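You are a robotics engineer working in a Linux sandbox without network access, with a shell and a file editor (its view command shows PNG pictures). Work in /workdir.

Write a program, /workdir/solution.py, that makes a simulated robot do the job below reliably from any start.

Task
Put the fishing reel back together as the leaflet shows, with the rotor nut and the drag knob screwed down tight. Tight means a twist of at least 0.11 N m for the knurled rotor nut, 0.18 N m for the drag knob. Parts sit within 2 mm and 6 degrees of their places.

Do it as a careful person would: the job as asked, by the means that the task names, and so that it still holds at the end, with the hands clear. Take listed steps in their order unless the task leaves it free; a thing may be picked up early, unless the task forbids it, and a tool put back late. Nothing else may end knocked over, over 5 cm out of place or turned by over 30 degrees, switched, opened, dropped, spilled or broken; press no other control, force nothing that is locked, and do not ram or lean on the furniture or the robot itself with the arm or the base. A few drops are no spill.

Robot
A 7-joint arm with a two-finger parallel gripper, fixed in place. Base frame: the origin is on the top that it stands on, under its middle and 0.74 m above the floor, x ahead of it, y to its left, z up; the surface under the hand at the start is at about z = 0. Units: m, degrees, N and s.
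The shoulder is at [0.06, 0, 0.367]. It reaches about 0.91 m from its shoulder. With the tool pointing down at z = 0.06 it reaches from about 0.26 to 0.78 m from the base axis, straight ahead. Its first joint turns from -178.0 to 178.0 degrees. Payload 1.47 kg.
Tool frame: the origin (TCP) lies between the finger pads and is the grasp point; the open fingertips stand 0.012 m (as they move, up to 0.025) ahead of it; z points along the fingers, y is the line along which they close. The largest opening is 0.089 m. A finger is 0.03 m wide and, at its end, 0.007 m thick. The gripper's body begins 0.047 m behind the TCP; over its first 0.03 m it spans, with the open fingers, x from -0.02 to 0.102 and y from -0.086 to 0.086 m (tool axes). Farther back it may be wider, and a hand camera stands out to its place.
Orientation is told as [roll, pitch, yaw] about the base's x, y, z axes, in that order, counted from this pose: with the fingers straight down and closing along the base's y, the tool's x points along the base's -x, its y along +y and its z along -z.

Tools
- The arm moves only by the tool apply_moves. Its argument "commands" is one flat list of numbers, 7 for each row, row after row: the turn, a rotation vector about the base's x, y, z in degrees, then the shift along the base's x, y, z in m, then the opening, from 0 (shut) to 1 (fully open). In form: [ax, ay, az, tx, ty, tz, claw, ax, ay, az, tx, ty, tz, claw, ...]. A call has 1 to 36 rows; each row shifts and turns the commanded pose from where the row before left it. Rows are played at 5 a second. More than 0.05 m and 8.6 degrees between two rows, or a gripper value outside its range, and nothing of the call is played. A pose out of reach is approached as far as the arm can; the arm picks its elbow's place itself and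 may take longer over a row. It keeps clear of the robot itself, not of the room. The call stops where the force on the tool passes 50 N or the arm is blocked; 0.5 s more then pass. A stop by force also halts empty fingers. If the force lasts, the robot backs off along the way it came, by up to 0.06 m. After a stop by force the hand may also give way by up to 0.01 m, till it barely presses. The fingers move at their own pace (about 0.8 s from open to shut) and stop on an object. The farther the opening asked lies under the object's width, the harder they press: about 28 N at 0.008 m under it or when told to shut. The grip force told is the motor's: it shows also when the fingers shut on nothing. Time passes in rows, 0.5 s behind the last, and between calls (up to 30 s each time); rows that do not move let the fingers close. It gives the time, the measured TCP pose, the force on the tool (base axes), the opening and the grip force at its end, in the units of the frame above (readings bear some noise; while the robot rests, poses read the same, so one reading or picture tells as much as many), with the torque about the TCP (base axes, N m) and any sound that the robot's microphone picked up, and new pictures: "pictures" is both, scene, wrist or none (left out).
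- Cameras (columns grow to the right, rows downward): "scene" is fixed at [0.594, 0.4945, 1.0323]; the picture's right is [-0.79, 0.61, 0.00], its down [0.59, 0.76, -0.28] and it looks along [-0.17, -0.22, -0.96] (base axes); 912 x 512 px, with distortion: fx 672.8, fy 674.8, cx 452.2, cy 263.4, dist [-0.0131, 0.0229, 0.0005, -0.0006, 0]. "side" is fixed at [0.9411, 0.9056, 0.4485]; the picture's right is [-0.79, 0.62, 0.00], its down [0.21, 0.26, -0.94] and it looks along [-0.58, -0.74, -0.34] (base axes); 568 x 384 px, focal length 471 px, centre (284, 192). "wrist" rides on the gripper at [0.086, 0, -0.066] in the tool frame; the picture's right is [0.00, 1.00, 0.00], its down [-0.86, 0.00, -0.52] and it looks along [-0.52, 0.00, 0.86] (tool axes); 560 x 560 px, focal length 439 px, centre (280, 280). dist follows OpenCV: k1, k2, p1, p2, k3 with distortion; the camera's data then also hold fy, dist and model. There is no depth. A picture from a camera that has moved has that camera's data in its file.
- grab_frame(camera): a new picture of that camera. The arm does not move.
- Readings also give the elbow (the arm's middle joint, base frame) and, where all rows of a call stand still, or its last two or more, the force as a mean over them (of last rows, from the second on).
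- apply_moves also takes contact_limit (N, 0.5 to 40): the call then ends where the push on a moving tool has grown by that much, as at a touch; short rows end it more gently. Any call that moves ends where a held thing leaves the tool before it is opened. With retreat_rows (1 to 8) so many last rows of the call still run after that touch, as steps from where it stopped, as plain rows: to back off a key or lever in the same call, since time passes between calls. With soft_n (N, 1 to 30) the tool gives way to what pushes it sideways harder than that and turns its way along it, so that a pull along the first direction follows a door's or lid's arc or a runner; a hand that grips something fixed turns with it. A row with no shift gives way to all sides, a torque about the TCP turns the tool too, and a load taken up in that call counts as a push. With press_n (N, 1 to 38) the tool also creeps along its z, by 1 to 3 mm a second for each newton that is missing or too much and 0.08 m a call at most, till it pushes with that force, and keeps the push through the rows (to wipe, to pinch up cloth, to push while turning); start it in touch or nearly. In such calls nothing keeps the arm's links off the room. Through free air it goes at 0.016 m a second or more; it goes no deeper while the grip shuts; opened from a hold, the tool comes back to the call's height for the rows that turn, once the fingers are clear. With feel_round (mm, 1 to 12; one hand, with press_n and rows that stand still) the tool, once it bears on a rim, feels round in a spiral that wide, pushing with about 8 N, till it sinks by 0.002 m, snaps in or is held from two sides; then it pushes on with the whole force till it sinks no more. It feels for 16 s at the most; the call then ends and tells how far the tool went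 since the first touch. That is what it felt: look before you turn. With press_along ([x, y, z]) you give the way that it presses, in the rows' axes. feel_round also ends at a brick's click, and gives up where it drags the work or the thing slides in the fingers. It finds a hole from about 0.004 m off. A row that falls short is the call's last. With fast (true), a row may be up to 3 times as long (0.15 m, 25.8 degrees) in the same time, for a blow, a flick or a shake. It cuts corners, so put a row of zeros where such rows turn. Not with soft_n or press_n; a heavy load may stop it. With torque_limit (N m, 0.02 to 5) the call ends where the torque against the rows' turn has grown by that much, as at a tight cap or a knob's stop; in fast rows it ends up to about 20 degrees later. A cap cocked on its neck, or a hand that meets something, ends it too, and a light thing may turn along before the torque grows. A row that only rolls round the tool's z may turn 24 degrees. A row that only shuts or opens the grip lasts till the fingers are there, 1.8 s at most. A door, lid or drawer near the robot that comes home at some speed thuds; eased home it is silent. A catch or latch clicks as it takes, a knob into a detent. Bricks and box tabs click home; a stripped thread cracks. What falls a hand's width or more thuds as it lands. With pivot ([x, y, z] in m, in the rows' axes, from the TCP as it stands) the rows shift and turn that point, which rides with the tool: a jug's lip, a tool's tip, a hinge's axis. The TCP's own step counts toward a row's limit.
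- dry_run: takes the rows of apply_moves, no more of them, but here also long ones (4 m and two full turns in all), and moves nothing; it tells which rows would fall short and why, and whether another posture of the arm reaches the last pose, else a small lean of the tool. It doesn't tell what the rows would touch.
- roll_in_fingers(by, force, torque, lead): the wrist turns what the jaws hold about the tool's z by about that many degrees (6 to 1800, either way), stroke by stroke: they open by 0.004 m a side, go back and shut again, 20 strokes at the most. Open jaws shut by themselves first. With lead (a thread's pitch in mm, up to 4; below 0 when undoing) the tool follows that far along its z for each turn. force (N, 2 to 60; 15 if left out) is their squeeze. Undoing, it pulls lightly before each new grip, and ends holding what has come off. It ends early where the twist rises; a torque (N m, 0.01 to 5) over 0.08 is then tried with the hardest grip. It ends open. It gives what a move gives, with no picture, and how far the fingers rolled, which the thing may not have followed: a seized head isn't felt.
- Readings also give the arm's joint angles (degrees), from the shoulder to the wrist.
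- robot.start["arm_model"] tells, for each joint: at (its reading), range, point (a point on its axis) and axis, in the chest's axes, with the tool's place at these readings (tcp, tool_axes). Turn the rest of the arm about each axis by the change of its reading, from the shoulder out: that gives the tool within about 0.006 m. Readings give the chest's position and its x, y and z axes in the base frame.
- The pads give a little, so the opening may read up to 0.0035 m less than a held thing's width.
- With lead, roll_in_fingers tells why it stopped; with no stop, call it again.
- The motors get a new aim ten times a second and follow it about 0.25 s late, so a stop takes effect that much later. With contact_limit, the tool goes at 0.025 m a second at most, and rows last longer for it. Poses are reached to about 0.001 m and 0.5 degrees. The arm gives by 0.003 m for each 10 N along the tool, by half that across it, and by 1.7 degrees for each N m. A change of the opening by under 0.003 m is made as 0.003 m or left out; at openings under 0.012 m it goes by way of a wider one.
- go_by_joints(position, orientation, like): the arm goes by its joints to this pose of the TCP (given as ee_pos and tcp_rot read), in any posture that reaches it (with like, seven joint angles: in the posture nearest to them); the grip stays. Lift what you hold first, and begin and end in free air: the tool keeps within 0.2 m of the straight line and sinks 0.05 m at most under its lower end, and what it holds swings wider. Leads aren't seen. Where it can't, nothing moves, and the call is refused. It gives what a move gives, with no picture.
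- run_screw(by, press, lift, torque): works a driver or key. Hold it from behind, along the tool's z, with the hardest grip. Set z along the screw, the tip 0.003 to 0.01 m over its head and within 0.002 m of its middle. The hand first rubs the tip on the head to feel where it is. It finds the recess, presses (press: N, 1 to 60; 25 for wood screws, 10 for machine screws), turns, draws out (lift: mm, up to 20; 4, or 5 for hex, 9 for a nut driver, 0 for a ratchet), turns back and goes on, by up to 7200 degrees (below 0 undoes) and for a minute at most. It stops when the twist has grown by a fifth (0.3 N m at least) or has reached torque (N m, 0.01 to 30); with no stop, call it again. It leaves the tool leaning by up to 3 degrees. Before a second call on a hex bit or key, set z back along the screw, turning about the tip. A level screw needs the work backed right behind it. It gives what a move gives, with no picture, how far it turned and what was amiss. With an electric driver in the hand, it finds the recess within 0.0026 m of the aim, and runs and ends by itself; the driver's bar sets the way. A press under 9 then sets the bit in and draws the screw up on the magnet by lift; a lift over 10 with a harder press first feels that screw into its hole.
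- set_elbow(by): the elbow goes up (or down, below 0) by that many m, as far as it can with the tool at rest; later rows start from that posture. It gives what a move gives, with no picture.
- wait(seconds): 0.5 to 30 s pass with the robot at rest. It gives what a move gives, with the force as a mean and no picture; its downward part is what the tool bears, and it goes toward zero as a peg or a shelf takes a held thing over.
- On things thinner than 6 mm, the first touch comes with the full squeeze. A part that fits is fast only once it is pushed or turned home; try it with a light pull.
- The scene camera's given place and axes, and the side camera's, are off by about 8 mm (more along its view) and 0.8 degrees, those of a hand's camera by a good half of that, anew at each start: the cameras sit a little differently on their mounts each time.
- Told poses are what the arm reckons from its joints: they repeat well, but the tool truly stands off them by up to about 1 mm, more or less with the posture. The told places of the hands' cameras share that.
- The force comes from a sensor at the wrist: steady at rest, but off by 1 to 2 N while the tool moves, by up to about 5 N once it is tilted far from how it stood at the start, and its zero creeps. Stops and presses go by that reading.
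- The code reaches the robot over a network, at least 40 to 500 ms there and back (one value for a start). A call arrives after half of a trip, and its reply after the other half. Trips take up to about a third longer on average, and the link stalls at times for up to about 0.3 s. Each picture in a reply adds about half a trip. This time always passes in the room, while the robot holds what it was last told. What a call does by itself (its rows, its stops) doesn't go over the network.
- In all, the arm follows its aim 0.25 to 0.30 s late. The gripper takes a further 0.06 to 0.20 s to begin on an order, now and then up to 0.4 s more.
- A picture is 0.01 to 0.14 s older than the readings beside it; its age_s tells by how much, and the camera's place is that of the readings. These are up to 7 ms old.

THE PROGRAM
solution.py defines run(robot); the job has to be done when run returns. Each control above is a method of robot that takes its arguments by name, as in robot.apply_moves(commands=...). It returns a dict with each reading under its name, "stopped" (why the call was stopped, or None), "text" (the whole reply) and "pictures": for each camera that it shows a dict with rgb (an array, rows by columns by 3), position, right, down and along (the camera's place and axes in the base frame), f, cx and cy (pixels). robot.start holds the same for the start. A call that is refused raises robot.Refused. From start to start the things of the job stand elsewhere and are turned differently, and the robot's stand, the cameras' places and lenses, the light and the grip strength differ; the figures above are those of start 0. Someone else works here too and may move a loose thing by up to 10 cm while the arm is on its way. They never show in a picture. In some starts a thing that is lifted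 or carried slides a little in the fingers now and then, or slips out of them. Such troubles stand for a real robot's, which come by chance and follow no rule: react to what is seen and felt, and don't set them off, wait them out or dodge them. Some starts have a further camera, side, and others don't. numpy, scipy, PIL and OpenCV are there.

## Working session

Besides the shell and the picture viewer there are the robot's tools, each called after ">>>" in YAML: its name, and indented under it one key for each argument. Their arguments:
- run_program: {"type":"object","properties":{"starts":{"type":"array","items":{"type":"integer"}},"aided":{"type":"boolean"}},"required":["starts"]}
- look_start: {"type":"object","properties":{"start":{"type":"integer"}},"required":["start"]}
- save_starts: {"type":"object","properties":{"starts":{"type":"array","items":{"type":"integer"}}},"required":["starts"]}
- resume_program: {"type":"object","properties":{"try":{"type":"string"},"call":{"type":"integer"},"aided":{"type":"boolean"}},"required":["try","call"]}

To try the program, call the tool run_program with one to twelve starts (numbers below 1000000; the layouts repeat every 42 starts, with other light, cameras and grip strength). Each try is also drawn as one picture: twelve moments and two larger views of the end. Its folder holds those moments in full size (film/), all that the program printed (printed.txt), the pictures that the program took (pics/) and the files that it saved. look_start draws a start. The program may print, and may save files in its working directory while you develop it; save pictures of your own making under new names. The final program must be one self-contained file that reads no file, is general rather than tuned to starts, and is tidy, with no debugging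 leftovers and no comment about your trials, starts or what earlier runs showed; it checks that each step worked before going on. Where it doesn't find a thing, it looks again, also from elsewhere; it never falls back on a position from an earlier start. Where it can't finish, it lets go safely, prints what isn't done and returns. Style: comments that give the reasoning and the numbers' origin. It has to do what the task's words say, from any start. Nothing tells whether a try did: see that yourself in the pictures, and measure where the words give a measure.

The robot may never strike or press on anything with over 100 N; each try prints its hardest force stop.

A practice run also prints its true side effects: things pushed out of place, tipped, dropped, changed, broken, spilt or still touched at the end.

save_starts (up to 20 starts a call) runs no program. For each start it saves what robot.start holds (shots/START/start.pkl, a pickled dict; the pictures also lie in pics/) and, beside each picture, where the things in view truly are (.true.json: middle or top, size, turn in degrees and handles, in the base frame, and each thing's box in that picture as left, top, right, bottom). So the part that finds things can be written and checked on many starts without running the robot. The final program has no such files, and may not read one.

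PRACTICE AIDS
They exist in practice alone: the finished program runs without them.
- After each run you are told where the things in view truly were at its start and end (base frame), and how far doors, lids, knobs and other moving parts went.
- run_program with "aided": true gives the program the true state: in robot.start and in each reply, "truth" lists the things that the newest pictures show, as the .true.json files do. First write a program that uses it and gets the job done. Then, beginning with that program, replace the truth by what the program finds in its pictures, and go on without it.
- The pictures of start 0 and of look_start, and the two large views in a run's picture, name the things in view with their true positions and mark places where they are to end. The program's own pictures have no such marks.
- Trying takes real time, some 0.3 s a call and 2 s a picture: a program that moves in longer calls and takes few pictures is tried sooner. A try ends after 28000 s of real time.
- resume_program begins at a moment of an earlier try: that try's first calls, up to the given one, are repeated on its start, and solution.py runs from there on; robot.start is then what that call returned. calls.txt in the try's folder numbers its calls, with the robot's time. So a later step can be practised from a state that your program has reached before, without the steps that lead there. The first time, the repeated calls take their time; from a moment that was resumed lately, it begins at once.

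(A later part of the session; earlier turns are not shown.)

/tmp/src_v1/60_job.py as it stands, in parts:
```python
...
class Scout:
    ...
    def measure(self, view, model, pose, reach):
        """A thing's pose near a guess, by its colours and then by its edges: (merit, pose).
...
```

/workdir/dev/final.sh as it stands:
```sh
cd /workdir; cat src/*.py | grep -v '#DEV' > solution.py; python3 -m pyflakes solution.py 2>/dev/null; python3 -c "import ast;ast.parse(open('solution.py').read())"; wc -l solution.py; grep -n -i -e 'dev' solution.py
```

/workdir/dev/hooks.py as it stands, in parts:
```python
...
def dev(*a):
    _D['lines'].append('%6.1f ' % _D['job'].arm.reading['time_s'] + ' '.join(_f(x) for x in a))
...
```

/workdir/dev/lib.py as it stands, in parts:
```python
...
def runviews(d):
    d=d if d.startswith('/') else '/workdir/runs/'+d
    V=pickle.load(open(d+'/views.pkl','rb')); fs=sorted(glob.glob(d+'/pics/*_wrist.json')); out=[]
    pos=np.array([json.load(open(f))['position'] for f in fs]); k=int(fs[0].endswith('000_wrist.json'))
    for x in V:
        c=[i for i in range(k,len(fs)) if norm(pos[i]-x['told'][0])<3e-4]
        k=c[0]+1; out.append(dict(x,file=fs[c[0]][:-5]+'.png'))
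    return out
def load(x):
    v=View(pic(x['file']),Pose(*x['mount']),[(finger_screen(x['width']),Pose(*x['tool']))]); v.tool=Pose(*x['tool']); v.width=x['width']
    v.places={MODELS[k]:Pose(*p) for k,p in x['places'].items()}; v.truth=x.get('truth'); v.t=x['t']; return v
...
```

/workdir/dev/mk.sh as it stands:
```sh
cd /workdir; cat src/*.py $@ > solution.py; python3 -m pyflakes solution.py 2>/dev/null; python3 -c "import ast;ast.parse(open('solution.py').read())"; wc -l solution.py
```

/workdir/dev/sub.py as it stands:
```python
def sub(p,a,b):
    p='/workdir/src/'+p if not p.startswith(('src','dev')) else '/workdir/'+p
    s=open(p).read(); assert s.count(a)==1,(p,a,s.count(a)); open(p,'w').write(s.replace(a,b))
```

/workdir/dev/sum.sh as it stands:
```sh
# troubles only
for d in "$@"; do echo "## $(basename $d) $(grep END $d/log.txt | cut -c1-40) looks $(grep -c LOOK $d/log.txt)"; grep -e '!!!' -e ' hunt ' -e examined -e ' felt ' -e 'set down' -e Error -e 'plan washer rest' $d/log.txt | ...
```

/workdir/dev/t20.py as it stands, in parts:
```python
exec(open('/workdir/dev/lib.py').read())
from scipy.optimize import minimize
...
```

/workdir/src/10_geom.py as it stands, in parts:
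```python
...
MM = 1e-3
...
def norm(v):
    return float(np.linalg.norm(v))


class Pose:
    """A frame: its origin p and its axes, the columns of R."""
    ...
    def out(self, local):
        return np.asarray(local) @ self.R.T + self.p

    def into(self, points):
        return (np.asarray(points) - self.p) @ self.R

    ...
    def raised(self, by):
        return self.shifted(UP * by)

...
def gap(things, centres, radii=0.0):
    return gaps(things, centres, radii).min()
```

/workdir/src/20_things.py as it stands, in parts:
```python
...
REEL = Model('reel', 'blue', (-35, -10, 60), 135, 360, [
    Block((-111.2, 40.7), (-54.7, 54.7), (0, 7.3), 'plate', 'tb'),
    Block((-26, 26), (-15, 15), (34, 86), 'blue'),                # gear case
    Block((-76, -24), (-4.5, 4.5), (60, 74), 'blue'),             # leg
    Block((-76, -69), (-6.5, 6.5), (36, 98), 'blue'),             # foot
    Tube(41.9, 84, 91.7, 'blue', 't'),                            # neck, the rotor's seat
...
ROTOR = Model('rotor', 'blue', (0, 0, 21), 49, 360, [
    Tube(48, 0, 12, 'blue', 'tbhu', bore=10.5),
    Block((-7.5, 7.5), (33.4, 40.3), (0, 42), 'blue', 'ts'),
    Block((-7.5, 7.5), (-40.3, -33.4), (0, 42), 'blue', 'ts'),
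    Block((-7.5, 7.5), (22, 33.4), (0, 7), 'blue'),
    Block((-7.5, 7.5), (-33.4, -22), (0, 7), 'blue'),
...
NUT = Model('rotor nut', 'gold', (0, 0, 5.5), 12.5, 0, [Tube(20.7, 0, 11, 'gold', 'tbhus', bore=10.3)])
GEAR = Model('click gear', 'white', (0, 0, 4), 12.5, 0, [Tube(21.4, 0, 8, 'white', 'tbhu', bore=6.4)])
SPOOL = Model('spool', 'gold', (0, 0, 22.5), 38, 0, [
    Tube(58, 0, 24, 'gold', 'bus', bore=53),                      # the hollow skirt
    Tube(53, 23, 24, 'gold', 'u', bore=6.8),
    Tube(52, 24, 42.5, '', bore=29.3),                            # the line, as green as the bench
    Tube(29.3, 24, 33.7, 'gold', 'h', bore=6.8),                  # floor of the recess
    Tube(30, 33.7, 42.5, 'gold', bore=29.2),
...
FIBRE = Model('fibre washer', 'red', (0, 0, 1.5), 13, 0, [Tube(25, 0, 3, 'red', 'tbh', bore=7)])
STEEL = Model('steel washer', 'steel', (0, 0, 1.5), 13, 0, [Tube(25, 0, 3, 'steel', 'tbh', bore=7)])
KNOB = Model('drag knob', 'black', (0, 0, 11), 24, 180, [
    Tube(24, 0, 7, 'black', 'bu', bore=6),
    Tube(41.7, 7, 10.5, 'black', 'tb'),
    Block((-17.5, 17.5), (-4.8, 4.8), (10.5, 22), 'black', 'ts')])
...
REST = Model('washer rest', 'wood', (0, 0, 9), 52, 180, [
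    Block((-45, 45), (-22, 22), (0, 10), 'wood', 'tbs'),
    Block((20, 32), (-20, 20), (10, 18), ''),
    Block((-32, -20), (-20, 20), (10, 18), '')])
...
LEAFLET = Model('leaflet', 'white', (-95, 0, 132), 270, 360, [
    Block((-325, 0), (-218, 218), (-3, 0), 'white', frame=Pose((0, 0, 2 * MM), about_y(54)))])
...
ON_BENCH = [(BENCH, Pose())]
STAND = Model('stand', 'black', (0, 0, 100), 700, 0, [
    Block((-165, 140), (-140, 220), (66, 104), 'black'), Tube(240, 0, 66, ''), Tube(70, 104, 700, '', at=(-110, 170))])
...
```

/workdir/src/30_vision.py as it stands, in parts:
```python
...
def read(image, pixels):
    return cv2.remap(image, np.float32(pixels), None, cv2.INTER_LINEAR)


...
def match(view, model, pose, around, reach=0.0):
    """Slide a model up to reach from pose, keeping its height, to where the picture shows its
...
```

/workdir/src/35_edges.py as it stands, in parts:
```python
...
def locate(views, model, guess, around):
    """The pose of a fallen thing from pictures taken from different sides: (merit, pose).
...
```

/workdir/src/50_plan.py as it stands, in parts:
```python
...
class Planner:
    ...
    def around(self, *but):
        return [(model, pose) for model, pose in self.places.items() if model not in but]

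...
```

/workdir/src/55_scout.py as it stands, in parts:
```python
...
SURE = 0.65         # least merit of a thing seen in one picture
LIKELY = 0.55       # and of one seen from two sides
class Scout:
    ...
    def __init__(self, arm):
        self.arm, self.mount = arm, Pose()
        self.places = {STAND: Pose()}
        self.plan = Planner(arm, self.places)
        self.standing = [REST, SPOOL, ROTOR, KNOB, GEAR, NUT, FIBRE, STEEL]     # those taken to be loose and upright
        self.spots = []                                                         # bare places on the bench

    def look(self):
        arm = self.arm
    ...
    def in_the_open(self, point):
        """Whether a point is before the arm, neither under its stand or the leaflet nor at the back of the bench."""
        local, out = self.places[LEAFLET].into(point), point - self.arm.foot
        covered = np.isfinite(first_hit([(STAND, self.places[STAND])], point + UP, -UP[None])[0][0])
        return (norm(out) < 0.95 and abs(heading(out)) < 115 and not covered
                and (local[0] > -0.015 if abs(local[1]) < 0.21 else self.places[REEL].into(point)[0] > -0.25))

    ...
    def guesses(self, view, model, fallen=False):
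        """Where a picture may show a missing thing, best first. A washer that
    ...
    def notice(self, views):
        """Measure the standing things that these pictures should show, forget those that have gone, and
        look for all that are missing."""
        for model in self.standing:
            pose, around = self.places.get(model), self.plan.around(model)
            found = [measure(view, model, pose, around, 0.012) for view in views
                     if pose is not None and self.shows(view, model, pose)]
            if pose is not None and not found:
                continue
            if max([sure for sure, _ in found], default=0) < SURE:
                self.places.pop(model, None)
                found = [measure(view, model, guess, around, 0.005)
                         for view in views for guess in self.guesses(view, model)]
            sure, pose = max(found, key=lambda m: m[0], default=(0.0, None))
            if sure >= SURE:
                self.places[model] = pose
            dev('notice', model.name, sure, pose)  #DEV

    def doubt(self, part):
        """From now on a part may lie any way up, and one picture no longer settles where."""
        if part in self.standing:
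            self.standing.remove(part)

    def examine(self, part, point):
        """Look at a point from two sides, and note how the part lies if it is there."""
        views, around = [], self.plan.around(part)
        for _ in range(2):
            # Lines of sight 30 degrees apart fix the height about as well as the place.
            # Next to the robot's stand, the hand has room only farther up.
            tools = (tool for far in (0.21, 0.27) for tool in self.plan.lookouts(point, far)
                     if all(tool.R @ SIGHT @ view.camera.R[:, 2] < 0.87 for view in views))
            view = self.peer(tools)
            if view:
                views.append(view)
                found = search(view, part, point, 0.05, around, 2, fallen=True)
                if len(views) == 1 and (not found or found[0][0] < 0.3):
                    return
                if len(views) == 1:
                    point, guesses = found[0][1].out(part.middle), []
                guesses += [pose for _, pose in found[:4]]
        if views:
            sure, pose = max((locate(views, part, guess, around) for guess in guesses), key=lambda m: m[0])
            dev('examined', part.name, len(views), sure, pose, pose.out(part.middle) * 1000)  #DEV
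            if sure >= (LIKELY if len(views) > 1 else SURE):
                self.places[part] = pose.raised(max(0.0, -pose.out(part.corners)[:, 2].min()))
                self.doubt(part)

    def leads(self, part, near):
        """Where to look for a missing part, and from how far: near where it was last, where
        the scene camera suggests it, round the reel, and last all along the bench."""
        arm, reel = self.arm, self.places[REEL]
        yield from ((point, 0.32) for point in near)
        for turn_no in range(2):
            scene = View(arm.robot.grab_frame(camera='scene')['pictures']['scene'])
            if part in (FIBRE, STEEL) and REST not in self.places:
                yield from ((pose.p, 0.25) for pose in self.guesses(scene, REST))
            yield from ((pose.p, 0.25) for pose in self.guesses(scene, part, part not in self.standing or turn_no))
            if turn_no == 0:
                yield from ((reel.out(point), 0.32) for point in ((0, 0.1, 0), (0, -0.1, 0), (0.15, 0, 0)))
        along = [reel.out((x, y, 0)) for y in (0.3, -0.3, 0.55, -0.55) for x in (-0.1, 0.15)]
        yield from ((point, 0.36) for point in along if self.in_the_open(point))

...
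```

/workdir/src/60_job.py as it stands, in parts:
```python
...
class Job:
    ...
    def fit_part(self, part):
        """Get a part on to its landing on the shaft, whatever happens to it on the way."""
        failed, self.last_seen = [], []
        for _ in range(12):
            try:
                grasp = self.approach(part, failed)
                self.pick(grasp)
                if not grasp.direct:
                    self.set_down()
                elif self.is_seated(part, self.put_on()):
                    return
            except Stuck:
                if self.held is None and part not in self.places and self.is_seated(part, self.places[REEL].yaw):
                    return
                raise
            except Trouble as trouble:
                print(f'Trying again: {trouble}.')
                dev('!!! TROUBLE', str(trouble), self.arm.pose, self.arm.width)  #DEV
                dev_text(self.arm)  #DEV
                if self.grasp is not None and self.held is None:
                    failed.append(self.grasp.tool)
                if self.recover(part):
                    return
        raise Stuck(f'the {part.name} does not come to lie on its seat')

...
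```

```bash
cd /workdir && cat > /tmp/e1.py <<'E'
exec(open('dev/sub.py').read())
sub('55_scout.py', """        self.spots = []                                                         # bare places on the bench
""", """        self.spots = []                                                         # bare places on the bench
        self.sighted = {}                                                       # where each of them stood last
""")
sub('55_scout.py', """            if max([sure for sure, _ in found], default=0) < SURE:
                self.places.pop(model, None)
                found = [measure(view, model, guess, around, 0.005)
                         for view in views for guess in self.guesses(view, model)]
            sure, pose = max(found, key=lambda m: m[0], default=(0.0, None))
            if sure >= SURE:
                self.places[model] = pose
            dev('notice', model.name, sure, pose)  #DEV
""", """            dev('notice', model.name, *max(found, key=lambda m: m[0], default=()))  #DEV
            found = [(sure, seen) for sure, seen in found
                     if sure >= (LIKELY if norm(seen.p - pose.p) < 2 * MM else SURE)]
            if not found:
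                self.places.pop(model, None)
                found = [measure(view, model, guess, around, 0.005)
                         for view in views for guess in self.guesses(view, model)]
                dev('  anew', model.name, *max(found, key=lambda m: m[0], default=()))  #DEV
                found = [(sure, seen) for sure, seen in found if sure >= SURE]
            if found:
                self.places[model] = max(found, key=lambda m: m[0])[1]
                self.sighted[model] = [self.places[model].p]
""")
sub('55_scout.py', """        if views:
            sure, pose = max((locate(views, part, guess, around) for guess in guesses), key=lambda m: m[0])
            dev('examined', part.name, len(views), sure, pose, pose.out(part.middle) * 1000)  #DEV
            if sure >= (LIKELY if len(views) > 1 else SURE):
                self.places[part] = pose.raised(max(0.0, -pose.out(part.corners)[:, 2].min()))
                self.doubt(part)
""", """        # What seems to hang in the air, or to lie on the steep leaflet, is one of its drawings.
        bearers = self.plan.around(part, LEAFLET) + ON_BENCH
        found = [(sure, pose) for sure, pose in (locate(views, part, guess, around) for guess in guesses)
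                 if gap(bearers, pose.out(part.corners)) < 8 * MM and self.in_the_open(pose.out(part.middle))]
        sure, pose = max(found, key=lambda m: m[0], default=(0.0, None))
        dev('examined', part.name, len(views), sure, pose, pose and pose.out(part.middle) * 1000)  #DEV
        if sure >= (LIKELY if len(views) > 1 else SURE):
            self.places[part] = pose.raised(max(0.0, -pose.out(part.corners)[:, 2].min()))
            self.doubt(part)
""")
sub('55_scout.py', "        views, around = [], self.plan.around(part)\n        for _ in range(2):", "        views, guesses, around = [], [], self.plan.around(part)\n        for _ in range(2):")
sub('55_scout.py', "                    point, guesses = found[0][1].out(part.middle), []\n", "                    point = found[0][1].out(part.middle)\n")
sub('55_scout.py', """        yield from ((point, 0.32) for point in near)
""", """        yield from ((point, 0.32) for point in near)
        if part in (FIBRE, STEEL) and part in self.standing and REST in self.places:
            yield self.places[REST].p, 0.25
""")
sub('55_scout.py', """        \"\"\"Where to look for a missing part, and from how far: near where it was last, where
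        the scene camera suggests it, round the reel, and last all along the bench.\"\"\"""",
"""        \"\"\"Where to look for a missing part, and from how far: near where it was last, a washer on its
        rest, then where the scene camera suggests it, round the reel, and last all along the bench.\"\"\"""")
sub('60_job.py', "        failed, self.last_seen = [], []\n", "        failed, self.last_seen = [], self.scout.sighted.get(part, [])\n")
E
python3 /tmp/e1.py; grep -h 'examined' runs/0[3-6]*/log.txt | awk '{print}' | wc -l
# what do the merits of things that have really gone look like?
grep -h -A1 'notice' runs/0[3-6]*/log.txt | grep notice | awk '{for(i=1;i<=NF;i++) if($i ~ /^0\.[0-9]+$/ && i>2){ if($i>=0.5 && $i<0.65) print; break}}' | cut -c1-110 | head -70
```

```text
229
 942.9 notice drag knob 0.5737 <414.0 -73.5 0.0 y175.2>
1504.6 notice drag knob 0.5421 <414.1 -73.4 -0.0 y-2.1>
1614.2 notice drag knob 0.5431 <414.0 -73.2 -0.0 y-2.2>
 149.3 notice drag knob 0.6406 <252.4 485.3 0.0 y-83.6>
  32.9 notice washer rest 0.5314 <771.4 290.2 0.0 y-85.3>
  35.0 notice steel washer 0.562 <212.0 -748.6 18.0 y-67.7>
 308.7 notice steel washer 0.627 <622.2 468.5 18.0 y56.5>
 342.0 notice drag knob 0.5352 <546.9 207.2 -0.0 y-2.0>
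  54.6 notice washer rest 0.6116 <692.0 -126.3 -0.0 y6.5>
 109.1 notice washer rest 0.5213 <689.3 -134.2 0.0 y6.2>
 357.6 notice steel washer 0.6309 <717.6 -123.4 18.0 y6.7>
  55.3 notice steel washer 0.6465 <350.8 -637.1 18.0 y-39.8>
 295.1 notice steel washer 0.5675 <741.2 -202.3 18.0 y6.6>
 315.3 notice steel washer 0.5795 <737.9 -114.4 18.0 y22.0>
 363.8 notice steel washer 0.5914 <692.0 153.7 18.0 y24.3>
  32.6 notice washer rest 0.5013 <759.5 287.2 0.0 y-87.1>
  62.4 notice steel washer 0.6447 <351.4 -637.7 18.0 y-40.1>
 334.9 notice steel washer 0.6238 <351.1 -636.7 18.0 y-39.5>
```

```bash
cd /workdir && f=$(grep -l 'notice washer rest 0.6116' runs/0[3-6]*/log.txt); echo $f; grep -e 'washer rest' -e 'steel washer' $f | cut -c1-130 | head -30; cat > dev/t22.py <<'E'
import sys, glob, re, pickle
exec(open('dev/lib.py').read())
M = {m.name: m for m in (REEL, REST, SPOOL, ROTOR, KNOB, GEAR, NUT, FIBRE, STEEL, LEAFLET, STAND)}
for f in sorted(glob.glob('runs/0[3-6]*/log.txt')):
    try: V = pickle.load(open(f.replace('log.txt', 'views.pkl'), 'rb'))
    except Exception: continue
    for l in open(f):
        m = re.match(r'\s*([\d.]+) examined (.*) (\d) ([\d.]+) <(.*)> \[(.*)\]', l)
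        if not m or float(m[4]) < 0.55: continue
        t = float(m[1]); part = M[m[2]]; mid = np.array([float(x) for x in m[6].split()]) / 1000
        v = min(V, key=lambda v: abs(v['t'] - t))
        P = {M[k]: Pose(*p) for k, p in v['places'].items()}
        if LEAFLET not in P: continue
        g = gap([(k, p) for k, p in P.items() if k not in (part, LEAFLET)] + ON_BENCH, mid[None]) - part.radius
        loc = P[LEAFLET].into(mid)
        if g > 0 or (loc[0] < 0 and abs(loc[1]) < .21): print(f[5:17], l.strip()[:110], round(g * 1000, 1), np.round(loc * 1000))
E
python3 dev/t22.py
```

```text
runs/040_start200/log.txt
  33.7 notice washer rest 0.8836 <691.8 -126.4 -0.0 y6.8>
  33.7 notice steel washer 0.9001 <717.6 -123.7 18.0 y6.8>
  54.6 notice washer rest 0.6116 <692.0 -126.3 -0.0 y6.5>
  54.6 notice steel washer 0.7476 <717.3 -123.9 18.0 y6.8>
  93.5 notice washer rest 0 None
 109.1 notice washer rest 0.5213 <689.3 -134.2 0.0 y6.2>
 109.1 notice steel washer 0 None
 128.9 notice washer rest 0 None
 128.9 notice steel washer 0 None
 281.9 notice washer rest 0.255 <645.0 -130.8 -0.0 y-11.2>
 281.9 notice steel washer 0 None
 315.6 notice washer rest 0 None
 315.6 notice steel washer 0 None
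 352.2 notice washer rest 0.9257 <691.9 -126.5 -0.0 y6.7>
 352.2 notice steel washer 0.9657 <717.5 -123.6 18.0 y6.7>
 357.6 notice washer rest 0.7614 <691.5 -126.5 -0.0 y6.7>
 357.6 notice steel washer 0.6309 <717.6 -123.4 18.0 y6.7>
 382.2 ===== steel washer
 382.2 hunt steel washer [718.3 -125.5 18] 0.25
 388.4 notice washer rest 0.8663 <691.5 -126.5 -0.0 y6.4>
 388.4 notice steel washer 0.9636 <717.1 -123.6 18.0 y6.4>
 388.4 plan steel washer <717.1 -123.6 18.0 y6.4> <717.1 -123.6 39.8 y-248.6 lean 0.0> 0 [-0 -0 1] True False
 394.1 notice washer rest 0.8917 <691.8 -126.6 -0.0 y6.6>
 394.1 notice steel washer 0.8009 <717.5 -123.7 18.0 y6.4>
 400.9 down steel washer None <717.6 -123.6 40.1 y-248.1 lean 0.1> <717.5 -123.7 39.8 y-248.6 lean 0.0> [0.3 0.5 0.2]
 411.5 in hand steel washer 0 -> [-0.2 0.1 -0.1] [0 -0 -0]
 415.0 slid steel washer 5 None <465.5 -179.6 149.9 y50.3 tilt 0.1> <465.3 -179.9 150.6 y50.2> [0.5 0.4 0.2] 0.0231
 418.8 on shaft steel washer [0.9 0.69 0.43 0.32 0.21] 0.8401 0.9026 <465.6 -179.5 137.8 y50.2>
032_start158 832.5 examined click gear 2 0.703 <168.9 -468.2 157.3 y-11.2 lean 87.9> [172.9 -468.9 157.2] 17.5 [-116.  215.  157.]
032_start158 1163.6 examined click gear 2 0.616 <523.5 -412.2 10.6 y-101.0 lean 90.0> [522.8 -416.2 10.56] -1.9 [  -0. -120.   11.]
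032_start158 1294.0 examined click gear 2 0.6309 <594.8 -419.8 14.6 y-91.1 lean 81.6> [594.5 -423.8 13.98] 1.5 [   6. -192.   14.]
032_start158 1368.1 examined click gear 2 0.6816 <538.1 -415.6 11.3 y-93.2 lean 81.8> [537.8 -419.6 10.71] -1.8 [  -1. -135.   11.]
032_start158 1397.9 examined click gear 2 0.6347 <604.6 -436.3 49.2 y-183.8 lean 89.3> [600.6 -436 49.13] 17.5 [  -5. -200.   49.]
032_start175 362.2 examined rotor nut 2 0.7963 <497.2 -314.3 15.0 y24.5 tilt 89.5> [500.1 -318.9 15.03] 2.5 [ 400. -101.   15.]
060_start259 380.9 examined steel washer 2 0.6465 <78.9 -371.9 41.1 y-134.3 tilt 66.0> [77.78 -372.7 41.66] 17.0 [21. 98. 42.]
060_start259 424.0 examined steel washer 2 0.6139 <149.1 -519.0 29.2 y-142.8 lean 77.7> [147.9 -519.8 28.92] 15.9 [ -4. -63.  29.]
```

```bash
cd /workdir && ls runs/060_start259/pics | grep wrist.png | sed -n 24,30p; python3 - <<'E'
import glob, cv2, numpy as np
f = sorted(glob.glob('runs/060_start259/pics/*wrist.png'))
ims = [cv2.resize(cv2.imread(f[i]), (400,400)) for i in (24,25,28,29)]
cv2.imwrite('/tmp/m259.png', np.hstack(ims))
E
```

```text
172_wrist.png
175_wrist.png
177_wrist.png
179_wrist.png
182_wrist.png
189_wrist.png
192_wrist.png
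```

View /tmp/m259.png

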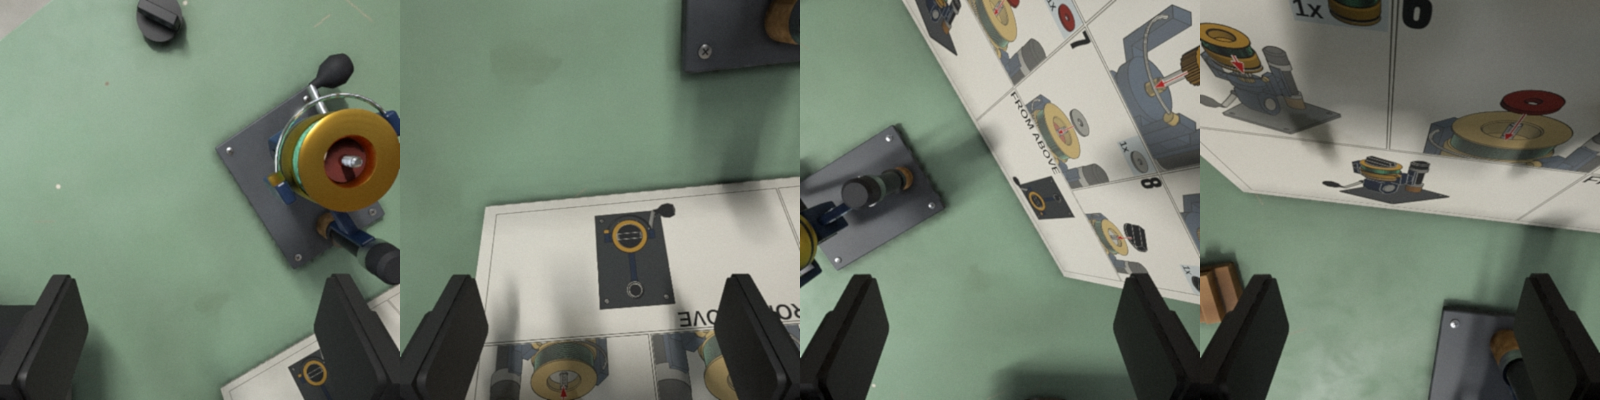

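```bash
cd /workdir && sh dev/final.sh; python3 dev/lint.py; cp solution.py dev/tidy_v3.py; sh dev/mk.sh dev/hooks.py; python3 -c "import ast;ast.parse(open('solution.py').read())"; df -h /workdir | tail -1
```

```text
2002 solution.py
unused edges eye
unused edges eye
unused def run
unread attrs set()
0 lines over 120; max 0
2072 solution.py
/dev/vda        252G  5.7G   76G   7% /
```

>>> run_program:
  starts: [263,264,265,266,267,268,269,270,271,272,273,274]

```text
start 263: the program ran to its end; ended at 785 s after 305 calls; force stops 0; side effects: none; picture: runs/061_start263/film.png
truly, at the start (base frame, m): reel rotor middle [0.608, 0.186, 0.021], turned -58.0 degrees; click gear middle [0.347, -0.058, 0.004], turned -25.0 degrees; reel spool middle [0.574, 0.068, 0.023], turned 69.0 degrees; fiber drag washer middle [0.267, 0.05, 0.02], turned 16.0 degrees; steel drag washer middle [0.217, 0.036, 0.02], turned 16.0 degrees; knurled rotor nut middle [0.636, 0.102, 0.006], turned 149.0 degrees; drag knob middle [0.661, 0.352, 0.011], turned -77.0 degrees; leaflet middle [0.32, 0.356, 0.133], turned 30.0 degrees; washer rest middle [0.242, 0.043, 0.009], turned 16.0 degrees
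truly, at the end (base frame, m): reel rotor middle [0.499, 0.158, 0.113], turned 39.0 degrees; click gear middle [0.493, 0.164, 0.12], turned 176.0 degrees; reel spool middle [0.493, 0.164, 0.124], turned -117.0 degrees; fiber drag washer middle [0.494, 0.164, 0.136], turned -110.0 degrees; steel drag washer middle [0.493, 0.164, 0.139], turned -116.0 degrees; knurled rotor nut middle [0.493, 0.164, 0.11], turned 158.0 degrees; drag knob middle [0.493, 0.164, 0.152], turned 117.0 degrees; leaflet middle [0.32, 0.356, 0.133], turned 30.0 degrees; washer rest middle [0.243, 0.043, 0.009], turned 16.0 degrees
Trying again: stopped in row 9: the held thing left the tool; the commanded pose is now the measured one.

start 264: the program ran to its end; ended at 721 s after 325 calls; force stops 0; side effects: none; picture: runs/061_start264/film.png
truly, at the start (base frame, m): reel rotor middle [0.289, -0.145, 0.021], turned -6.0 degrees; click gear middle [0.622, -0.153, 0.004], turned 55.0 degrees; reel spool middle [0.446, 0.074, 0.023], turned -140.0 degrees; fiber drag washer middle [0.689, -0.208, 0.02], turned -173.0 degrees; steel drag washer middle [0.74, -0.202, 0.02], turned -173.0 degrees; knurled rotor nut middle [0.459, -0.04, 0.006], turned 4.0 degrees; drag knob middle [0.28, 0.002, 0.011], turned 80.0 degrees
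truly, at the end (base frame, m): reel rotor middle [0.486, -0.134, 0.113], turned 149.0 degrees; click gear middle [0.482, -0.142, 0.12], turned -147.0 degrees; reel spool middle [0.482, -0.142, 0.124], turned -20.0 degrees; fiber drag washer middle [0.482, -0.141, 0.136], turned 29.0 degrees; steel drag washer middle [0.482, -0.141, 0.139], turned 34.0 degrees; knurled rotor nut middle [0.483, -0.142, 0.11], turned 7.0 degrees; drag knob middle [0.483, -0.142, 0.152], turned -104.0 degrees; leaflet middle [0.262, -0.368, 0.133], turned 148.0 degrees; washer rest middle [0.714, -0.205, 0.009], turned -173.0 degrees
Trying again: stopped in row 7: the held thing left the tool; the commanded pose is now the measured one.
Trying again: stopped in row 6: the held thing left the tool; the commanded pose is now the measured one.

start 265: the program ran to its end; ended at 632 s after 299 calls; force stops 0; side effects: none; picture: runs/061_start265/film.png
truly, at the start (base frame, m): reel rotor middle [0.368, 0.204, 0.021], turned 38.0 degrees; click gear middle [0.533, 0.144, 0.004], turned 28.0 degrees; reel spool middle [0.531, 0.621, 0.023], turned 68.0 degrees; fiber drag washer middle [0.325, 0.122, 0.02], turned 36.0 degrees; steel drag washer middle [0.283, 0.092, 0.02], turned 36.0 degrees; knurled rotor nut middle [0.476, 0.15, 0.006], turned 49.0 degrees; drag knob middle [0.62, 0.308, 0.011], turned -60.0 degrees; leaflet middle [0.262, 0.606, 0.133], turned 49.0 degrees; washer rest middle [0.304, 0.107, 0.009], turned 36.0 degrees
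truly, at the end (base frame, m): reel rotor middle [0.457, 0.304, 0.113], turned 53.0 degrees; click gear middle [0.45, 0.308, 0.12], turned -146.0 degrees; reel spool middle [0.45, 0.309, 0.124], turned -148.0 degrees; fiber drag washer middle [0.45, 0.309, 0.136], turned -97.0 degrees; steel drag washer middle [0.45, 0.309, 0.139], turned -92.0 degrees; knurled rotor nut middle [0.45, 0.309, 0.11], turned 70.0 degrees; drag knob middle [0.45, 0.309, 0.152], turned 143.0 degrees; washer rest middle [0.304, 0.107, 0.009], turned 36.0 degrees; leaflet middle [0.262, 0.606, 0.133], turned 49.0 degrees

start 266: the program ran to its end; ended at 618 s after 300 calls; force stops 0; side effects: none; picture: runs/061_start266/film.png
truly, at the start (base frame, m): reel rotor middle [0.608, -0.008, 0.021], turned -46.0 degrees; click gear middle [0.487, 0.018, 0.004], turned -74.0 degrees; reel spool middle [0.811, 0.018, 0.023], turned 174.0 degrees; fiber drag washer middle [0.304, 0.139, 0.02], turned 25.0 degrees; steel drag washer middle [0.256, 0.118, 0.02], turned 25.0 degrees; knurled rotor nut middle [0.7, 0.171, 0.006], turned 111.0 degrees; drag knob middle [0.753, 0.17, 0.011], turned 9.0 degrees; leaflet middle [0.545, 0.379, 0.133], turned -14.0 degrees; washer rest middle [0.28, 0.129, 0.009], turned 25.0 degrees
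truly, at the end (base frame, m): reel rotor middle [0.531, 0.124, 0.113], turned 0.0 degrees; click gear middle [0.53, 0.133, 0.12], turned 104.0 degrees; reel spool middle [0.53, 0.133, 0.124], turned -14.0 degrees; fiber drag washer middle [0.53, 0.132, 0.136], turned 105.0 degrees; steel drag washer middle [0.531, 0.133, 0.139], turned 110.0 degrees; knurled rotor nut middle [0.53, 0.132, 0.11], turned 110.0 degrees; drag knob middle [0.53, 0.132, 0.152], turned -149.0 degrees; leaflet middle [0.545, 0.379, 0.133], turned -14.0 degrees; washer rest middle [0.28, 0.129, 0.009], turned 25.0 degrees

start 267: the program ran to its end; ended at 641 s after 308 calls; force stops 0; side effects: none; picture: runs/061_start267/film.png
truly, at the start (base frame, m): reel rotor middle [0.284, -0.631, 0.021], turned 121.0 degrees; click gear middle [0.14, -0.371, 0.004], turned -165.0 degrees; reel spool middle [0.224, -0.265, 0.023], turned 107.0 degrees; fiber drag washer middle [0.194, -0.7, 0.02], turned 113.0 degrees; steel drag washer middle [0.214, -0.748, 0.02], turned 113.0 degrees; knurled rotor nut middle [0.185, -0.365, 0.006], turned 114.0 degrees; drag knob middle [0.365, -0.34, 0.011], turned -67.0 degrees
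truly, at the end (base frame, m): reel rotor middle [0.244, -0.464, 0.113], turned 104.0 degrees; click gear middle [0.236, -0.466, 0.12], turned -21.0 degrees; reel spool middle [0.236, -0.466, 0.124], turned -106.0 degrees; fiber drag washer middle [0.236, -0.466, 0.136], turned -27.0 degrees; steel drag washer middle [0.236, -0.467, 0.139], turned -33.0 degrees; knurled rotor nut middle [0.236, -0.466, 0.11], turned 128.0 degrees; drag knob middle [0.236, -0.466, 0.152], turned 105.0 degrees; leaflet middle [-0.023, -0.479, 0.133], turned 108.0 degrees; washer rest middle [0.204, -0.724, 0.009], turned 113.0 degrees
Trying again: the fingers missed the rotor.

start 268: the program ran to its end; ended at 696 s after 320 calls; force stops 0; side effects: none; picture: runs/061_start268/film.png
truly, at the start (base frame, m): reel rotor middle [0.617, 0.055, 0.021], turned -123.0 degrees; click gear middle [0.693, 0.157, 0.004], turned 142.0 degrees; reel spool middle [0.234, 0.095, 0.023], turned -164.0 degrees; fiber drag washer middle [0.773, 0.246, 0.02], turned -172.0 degrees; steel drag washer middle [0.825, 0.253, 0.02], turned -172.0 degrees; knurled rotor nut middle [0.626, 0.149, 0.006], turned -1.0 degrees; drag knob middle [0.455, 0.224, 0.011], turned 12.0 degrees; leaflet middle [0.58, -0.19, 0.133], turned -168.0 degrees
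truly, at the end (base frame, m): reel rotor middle [0.502, 0.111, 0.113], turned 178.0 degrees; click gear middle [0.501, 0.103, 0.12], turned -71.0 degrees; reel spool middle [0.502, 0.103, 0.124], turned -18.0 degrees; fiber drag washer middle [0.501, 0.103, 0.136], turned -78.0 degrees; steel drag washer middle [0.501, 0.102, 0.139], turned -13.0 degrees; knurled rotor nut middle [0.502, 0.103, 0.11], turned -10.0 degrees; drag knob middle [0.502, 0.103, 0.152], turned -166.0 degrees; leaflet middle [0.58, -0.19, 0.133], turned -168.0 degrees; washer rest middle [0.765, 0.238, 0.009], turned -172.0 degrees
Trying again: stopped in row 6: the held thing left the tool; the commanded pose is now the measured one.

start 269: the program ran to its end; ended at 667 s after 299 calls; force stops 0; side effects: none; picture: runs/061_start269/film.png
truly, at the start (base frame, m): reel rotor middle [0.337, 0.043, 0.021], turned 106.0 degrees; click gear middle [0.733, 0.104, 0.004], turned 134.0 degrees; reel spool middle [0.386, 0.223, 0.023], turned 134.0 degrees; fiber drag washer middle [0.714, 0.271, 0.02], turned 172.0 degrees; steel drag washer middle [0.765, 0.264, 0.02], turned 172.0 degrees; knurled rotor nut middle [0.593, 0.202, 0.006], turned -17.0 degrees; drag knob middle [0.264, -0.091, 0.011], turned 0.0 degrees
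truly, at the end (base frame, m): reel rotor middle [0.478, 0.085, 0.113], turned -169.0 degrees; click gear middle [0.48, 0.076, 0.12], turned -79.0 degrees; reel spool middle [0.479, 0.076, 0.124], turned -92.0 degrees; fiber drag washer middle [0.479, 0.076, 0.136], turned -83.0 degrees; steel drag washer middle [0.479, 0.076, 0.139], turned -86.0 degrees; knurled rotor nut middle [0.479, 0.076, 0.11], turned -36.0 degrees; drag knob middle [0.479, 0.076, 0.152], turned -138.0 degrees; leaflet middle [0.647, -0.179, 0.133], turned -153.0 degrees
Trying again: the fingers missed the rotor nut.

start 270: the program ran to its end; ended at 675 s after 302 calls; force stops 0; side effects: none; picture: runs/061_start270/film.png
truly, at the start (base frame, m): reel rotor middle [0.574, -0.139, 0.021], turned -43.0 degrees; click gear middle [0.737, 0.066, 0.004], turned 23.0 degrees; reel spool middle [0.622, -0.047, 0.023], turned -180.0 degrees; fiber drag washer middle [0.746, -0.114, 0.02], turned 176.0 degrees; steel drag washer middle [0.797, -0.117, 0.02], turned 176.0 degrees; knurled rotor nut middle [0.298, 0.034, 0.006], turned -118.0 degrees; drag knob middle [0.386, 0.072, 0.011], turned -169.0 degrees
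truly, at the end (base frame, m): reel rotor middle [0.453, -0.056, 0.113], turned 167.0 degrees; click gear middle [0.451, -0.064, 0.12], turned 172.0 degrees; reel spool middle [0.451, -0.065, 0.124], turned -32.0 degrees; fiber drag washer middle [0.452, -0.065, 0.136], turned 31.0 degrees; steel drag washer middle [0.452, -0.064, 0.139], turned 37.0 degrees; knurled rotor nut middle [0.452, -0.065, 0.11], turned -145.0 degrees; drag knob middle [0.452, -0.065, 0.152], turned 4.0 degrees; leaflet middle [0.514, -0.312, 0.133], turned 168.0 degrees
Trying again: the fingers missed the rotor.

start 271: the program ran to its end; ended at 605 s after 297 calls; force stops 0; side effects: none; picture: runs/061_start271/film.png
truly, at the start (base frame, m): reel rotor middle [0.482, -0.47, 0.021], turned 168.0 degrees; click gear middle [0.186, -0.497, 0.004], turned -10.0 degrees; reel spool middle [0.237, -0.446, 0.023], turned 145.0 degrees; fiber drag washer middle [0.125, -0.306, 0.02], turned -33.0 degrees; steel drag washer middle [0.082, -0.278, 0.02], turned -33.0 degrees; knurled rotor nut middle [0.123, -0.412, 0.006], turned 57.0 degrees; drag knob middle [0.575, -0.541, 0.011], turned -140.0 degrees; washer rest middle [0.104, -0.292, 0.009], turned -33.0 degrees
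truly, at the end (base frame, m): reel rotor middle [0.33, -0.409, 0.113], turned -43.0 degrees; click gear middle [0.336, -0.402, 0.12], turned 167.0 degrees; reel spool middle [0.335, -0.402, 0.124], turned -20.0 degrees; fiber drag washer middle [0.335, -0.403, 0.136], turned 165.0 degrees; steel drag washer middle [0.336, -0.403, 0.139], turned -172.0 degrees; knurled rotor nut middle [0.335, -0.402, 0.11], turned 74.0 degrees; drag knob middle [0.335, -0.402, 0.152], turned 49.0 degrees; leaflet middle [0.566, -0.233, 0.133], turned -32.0 degrees; washer rest middle [0.104, -0.292, 0.009], turned -33.0 degrees

start 272: the program ran to its end; ended at 649 s after 321 calls; force stops 0; side effects: none; picture: runs/061_start272/film.png
truly, at the start (base frame, m): reel rotor middle [0.412, -0.273, 0.021], turned 45.0 degrees; click gear middle [0.407, -0.118, 0.004], turned -25.0 degrees; reel spool middle [0.614, -0.235, 0.023], turned -8.0 degrees; fiber drag washer middle [0.344, -0.122, 0.02], turned 17.0 degrees; steel drag washer middle [0.295, -0.136, 0.02], turned 17.0 degrees; knurled rotor nut middle [0.406, -0.069, 0.006], turned -145.0 degrees; drag knob middle [0.799, -0.148, 0.011], turned 84.0 degrees; leaflet middle [0.565, 0.143, 0.133], turned 8.0 degrees; washer rest middle [0.32, -0.129, 0.009], turned 17.0 degrees
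truly, at the end (base frame, m): reel rotor middle [0.519, -0.133, 0.113], turned 9.0 degrees; click gear middle [0.517, -0.124, 0.12], turned 162.0 degrees; reel spool middle [0.517, -0.124, 0.124], turned 152.0 degrees; fiber drag washer middle [0.517, -0.124, 0.136], turned -156.0 degrees; steel drag washer middle [0.516, -0.124, 0.139], turned -131.0 degrees; knurled rotor nut middle [0.517, -0.125, 0.11], turned -105.0 degrees; drag knob middle [0.517, -0.125, 0.152], turned -80.0 degrees; leaflet middle [0.565, 0.143, 0.133], turned 8.0 degrees; washer rest middle [0.32, -0.129, 0.009], turned 17.0 degrees
Trying again: the arm fell short.

start 273: the program ran to its end; ended at 672 s after 308 calls; force stops 0; side effects: none; picture: runs/061_start273/film.png
truly, at the start (base frame, m): reel rotor middle [0.357, 0.422, 0.021], turned -119.0 degrees; click gear middle [0.223, 0.388, 0.004], turned 84.0 degrees; reel spool middle [0.228, 0.748, 0.023], turned -68.0 degrees; fiber drag washer middle [0.254, 0.275, 0.02], turned 61.0 degrees; steel drag washer middle [0.229, 0.229, 0.02], turned 61.0 degrees; knurled rotor nut middle [0.116, 0.62, 0.006], turned 30.0 degrees; drag knob middle [0.311, 0.542, 0.011], turned -50.0 degrees; washer rest middle [0.241, 0.252, 0.009], turned 61.0 degrees; leaflet middle [-0.068, 0.585, 0.133], turned 96.0 degrees
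truly, at the end (base frame, m): reel rotor middle [0.219, 0.514, 0.113], turned 86.0 degrees; click gear middle [0.211, 0.515, 0.12], turned -75.0 degrees; reel spool middle [0.211, 0.514, 0.124], turned 116.0 degrees; fiber drag washer middle [0.211, 0.514, 0.136], turned -59.0 degrees; steel drag washer middle [0.211, 0.514, 0.139], turned -65.0 degrees; drag knob middle [0.211, 0.514, 0.152], turned 146.0 degrees; leaflet middle [-0.068, 0.585, 0.133], turned 96.0 degrees; washer rest middle [0.241, 0.252, 0.009], turned 61.0 degrees
Trying again: the fingers missed the click gear.

start 274: the program ran to its end; ended at 709 s after 298 calls; force stops 0; side effects: none; picture: runs/061_start274/film.png
truly, at the start (base frame, m): reel rotor middle [0.312, 0.564, 0.021], turned -177.0 degrees; click gear middle [0.352, 0.266, 0.004], turned -140.0 degrees; reel spool middle [0.365, 0.151, 0.023], turned 128.0 degrees; fiber drag washer middle [0.5, 0.543, 0.02], turned -154.0 degrees; steel drag washer middle [0.547, 0.566, 0.02], turned -154.0 degrees; knurled rotor nut middle [0.189, 0.126, 0.006], turned 112.0 degrees; drag knob middle [0.252, 0.163, 0.011], turned -108.0 degrees; leaflet middle [0.664, 0.291, 0.133], turned -115.0 degrees; oil can middle [0.393, -0.221, 0.093], turned -33.0 degrees
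truly, at the end (base frame, m): reel rotor middle [0.357, 0.376, 0.113], turned -123.0 degrees; click gear middle [0.363, 0.372, 0.12], turned 89.0 degrees; reel spool middle [0.363, 0.372, 0.124], turned -48.0 degrees; fiber drag washer middle [0.363, 0.372, 0.136], turned -39.0 degrees; steel drag washer middle [0.363, 0.372, 0.139], turned -33.0 degrees; knurled rotor nut middle [0.363, 0.372, 0.11], turned 138.0 degrees; drag knob middle [0.363, 0.372, 0.152], turned 86.0 degrees; leaflet middle [0.664, 0.291, 0.133], turned -115.0 degrees; washer rest middle [0.524, 0.555, 0.009], turned -154.0 degrees
```

```bash
cd /workdir; N=14 sh dev/sum.sh runs/061* | sed 's/stopped in row \([0-9]*\):[^<]*/STOP\1 /'; grep -h -e 'rotor turn' -e 'made room' runs/061*/log.txt | tr '\n' ';'; echo; grep -h ' held [rd]' runs/061*/log.txt | awk '{printf "%s %s; ", $4, $5}'
```

```text
## 061_start263  784.5 END real 1111 cpu 113.7 looks 35
  70.0 !!! TROUBLE STOP9 <552.5 179.3 187.8 y-98.7 lean 0.1> 0.06
  71.5 hunt rotor [552.3 179.4 0] 0.32
 113.2 examined rotor 2 0.8333 <672.9 128.2 -0.5 y47.7> [672.9 128.2 20.51]
## 061_start264  721.1 END real 1001 cpu 74.46 looks 39
  69.0 !!! TROUBLE STOP7 <333.2 -144.8 91.6 y-239.4 lean 0.2> 0.0
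  70.0 hunt rotor [333.6 -144.6 0] 0.32
 111.5 examined rotor 2 0.8507 <332.3 -182.6 21.2 y-63.9 tilt 68.0> [340.9 -200.1 29.04]
 344.4 !!! TROUBLE STOP6 <445.6 75.4 89.7 y-164.6 lean 0.1> 0.045
 345.8 hunt spool [445.9 74.73 0] 0.32
 365.4 examined spool 2 0.9025 <450.6 76.2 -1.1 y0.0> [450.6 76.2 21.42]
## 061_start265  631.9 END real 901.5 cpu 39.15 looks 32
## 061_start266  617.6 END real 898.3 cpu 38.64 looks 31
## 061_start267  641.3 END real 904.8 cpu 58.74 looks 35
  59.1 !!! TROUBLE the fingers missed the rotor <277.0 -635.6 36.7 y31.5 lean 0.1> 0.0699
  62.1 hunt rotor [277.8 -634.8 -4.364e-13] 0.32
  88.8 examined rotor 2 0.941 <194.7 -610.6 -0.3 y31.1> [194.7 -610.6 20.7]
## 061_start268  696.3 END real 946.3 cpu 46.07 looks 37
 287.9 !!! TROUBLE STOP6 <242.4 100.3 94.5 y-149.8 lean 8.0> 0.04
 289.2 hunt spool [240.9 99.39 0] 0.32
 310.2 examined spool 2 0.89 <230.2 110.0 -0.3 y-0.0> [230.2 110 22.16]
 380.8 plan washer rest <798.6 249.7 -0.0 y8.4> <793.7 249.0 29.4 y-171.6 lean 24.0> 0 [-0.4024 -0.05911 0.9135] True False
## 061_start269  666.7 END real 913.5 cpu 40.58 looks 35
 101.5 !!! TROUBLE the fingers missed the rotor nut <593.6 202.8 27.4 y-165.0 lean 0.2> 0.0085
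 105.1 hunt rotor nut [593.2 202.7 -3.824e-13] 0.32
 119.5 examined rotor nut 2 0.9074 <534.9 240.9 -0.1 y0.0> [534.9 240.9 5.395]
## 061_start270  674.6 END real 953.4 cpu 61.9 looks 35
  63.0 !!! TROUBLE the fingers missed the rotor <579.2 -132.0 36.9 y-132.4 lean 0.1> 0.0699
  66.4 hunt rotor [579.1 -132.5 -2.044e-13] 0.32
  98.7 examined rotor 2 0.8769 <664.1 -177.4 -0.4 y-131.7> [664.1 -177.4 20.61]
## 061_start271  605.3 END real 866 cpu 37.12 looks 31
## 061_start272  649.2 END real 901.1 cpu 46.34 looks 36
 276.6 !!! TROUBLE the arm fell short <614.0 -234.6 96.1 y-210.2 lean 0.1> 0.056
 284.7 set down spool <657.7 -63.3 0.1 y24.1 tilt 0.1> <659.1 -63.4 43.6 y-185.9 lean 0.1> STOP15 
 289.4 hunt spool [657.7 -63.33 0.1071] 0.32
 303.3 examined spool 2 0.7903 <658.3 -63.3 -1.1 y-0.0> [658.3 -63.32 21.35]
## 061_start273  672.0 END real 914.5 cpu 44.02 looks 35
 254.7 !!! TROUBLE the fingers missed the click gear <222.7 388.2 26.8 y-120.0 lean 0.2> 0.008
 258.3 hunt click gear [221.7 388.6 -2.896e-14] 0.32
 274.7 examined click gear 2 0.774 <167.2 412.7 -0.3 y0.0> [167.2 412.7 3.73]
## 061_start274  708.6 END real 949.8 cpu 38.28 looks 31
 782.5 rotor turned by -1; 719.4 rotor turned by 0; 630.1 rotor turned by 0; 615.8 rotor turned by 0; 639.6 rotor turned by 0; 694.4 rotor turned by 0; 664.8 rotor turned by 0; 672.8 rotor turned by 0; 603.6 rotor turned by -1; 647.5 rotor turned by 0; 670.1 rotor turned by 0; 706.4 rotor turned by 0;
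nut 0.2171; knob 0.8608; nut 0.24; knob 0.7808; nut 0.2143; knob 0.8954; nut 0.1971; knob 0.8679; nut 0.2114; knob 0.8385; nut 0.27; knob 0.7636; nut 0.1843; knob 0.8538; nut 0.2343; knob 0.37; nut 0.1886; knob 0.8269; nut 0.1871; knob 0.8923; nut 0.2229; knob 0.5338; nut 0.2114; knob 0.9054; 
```

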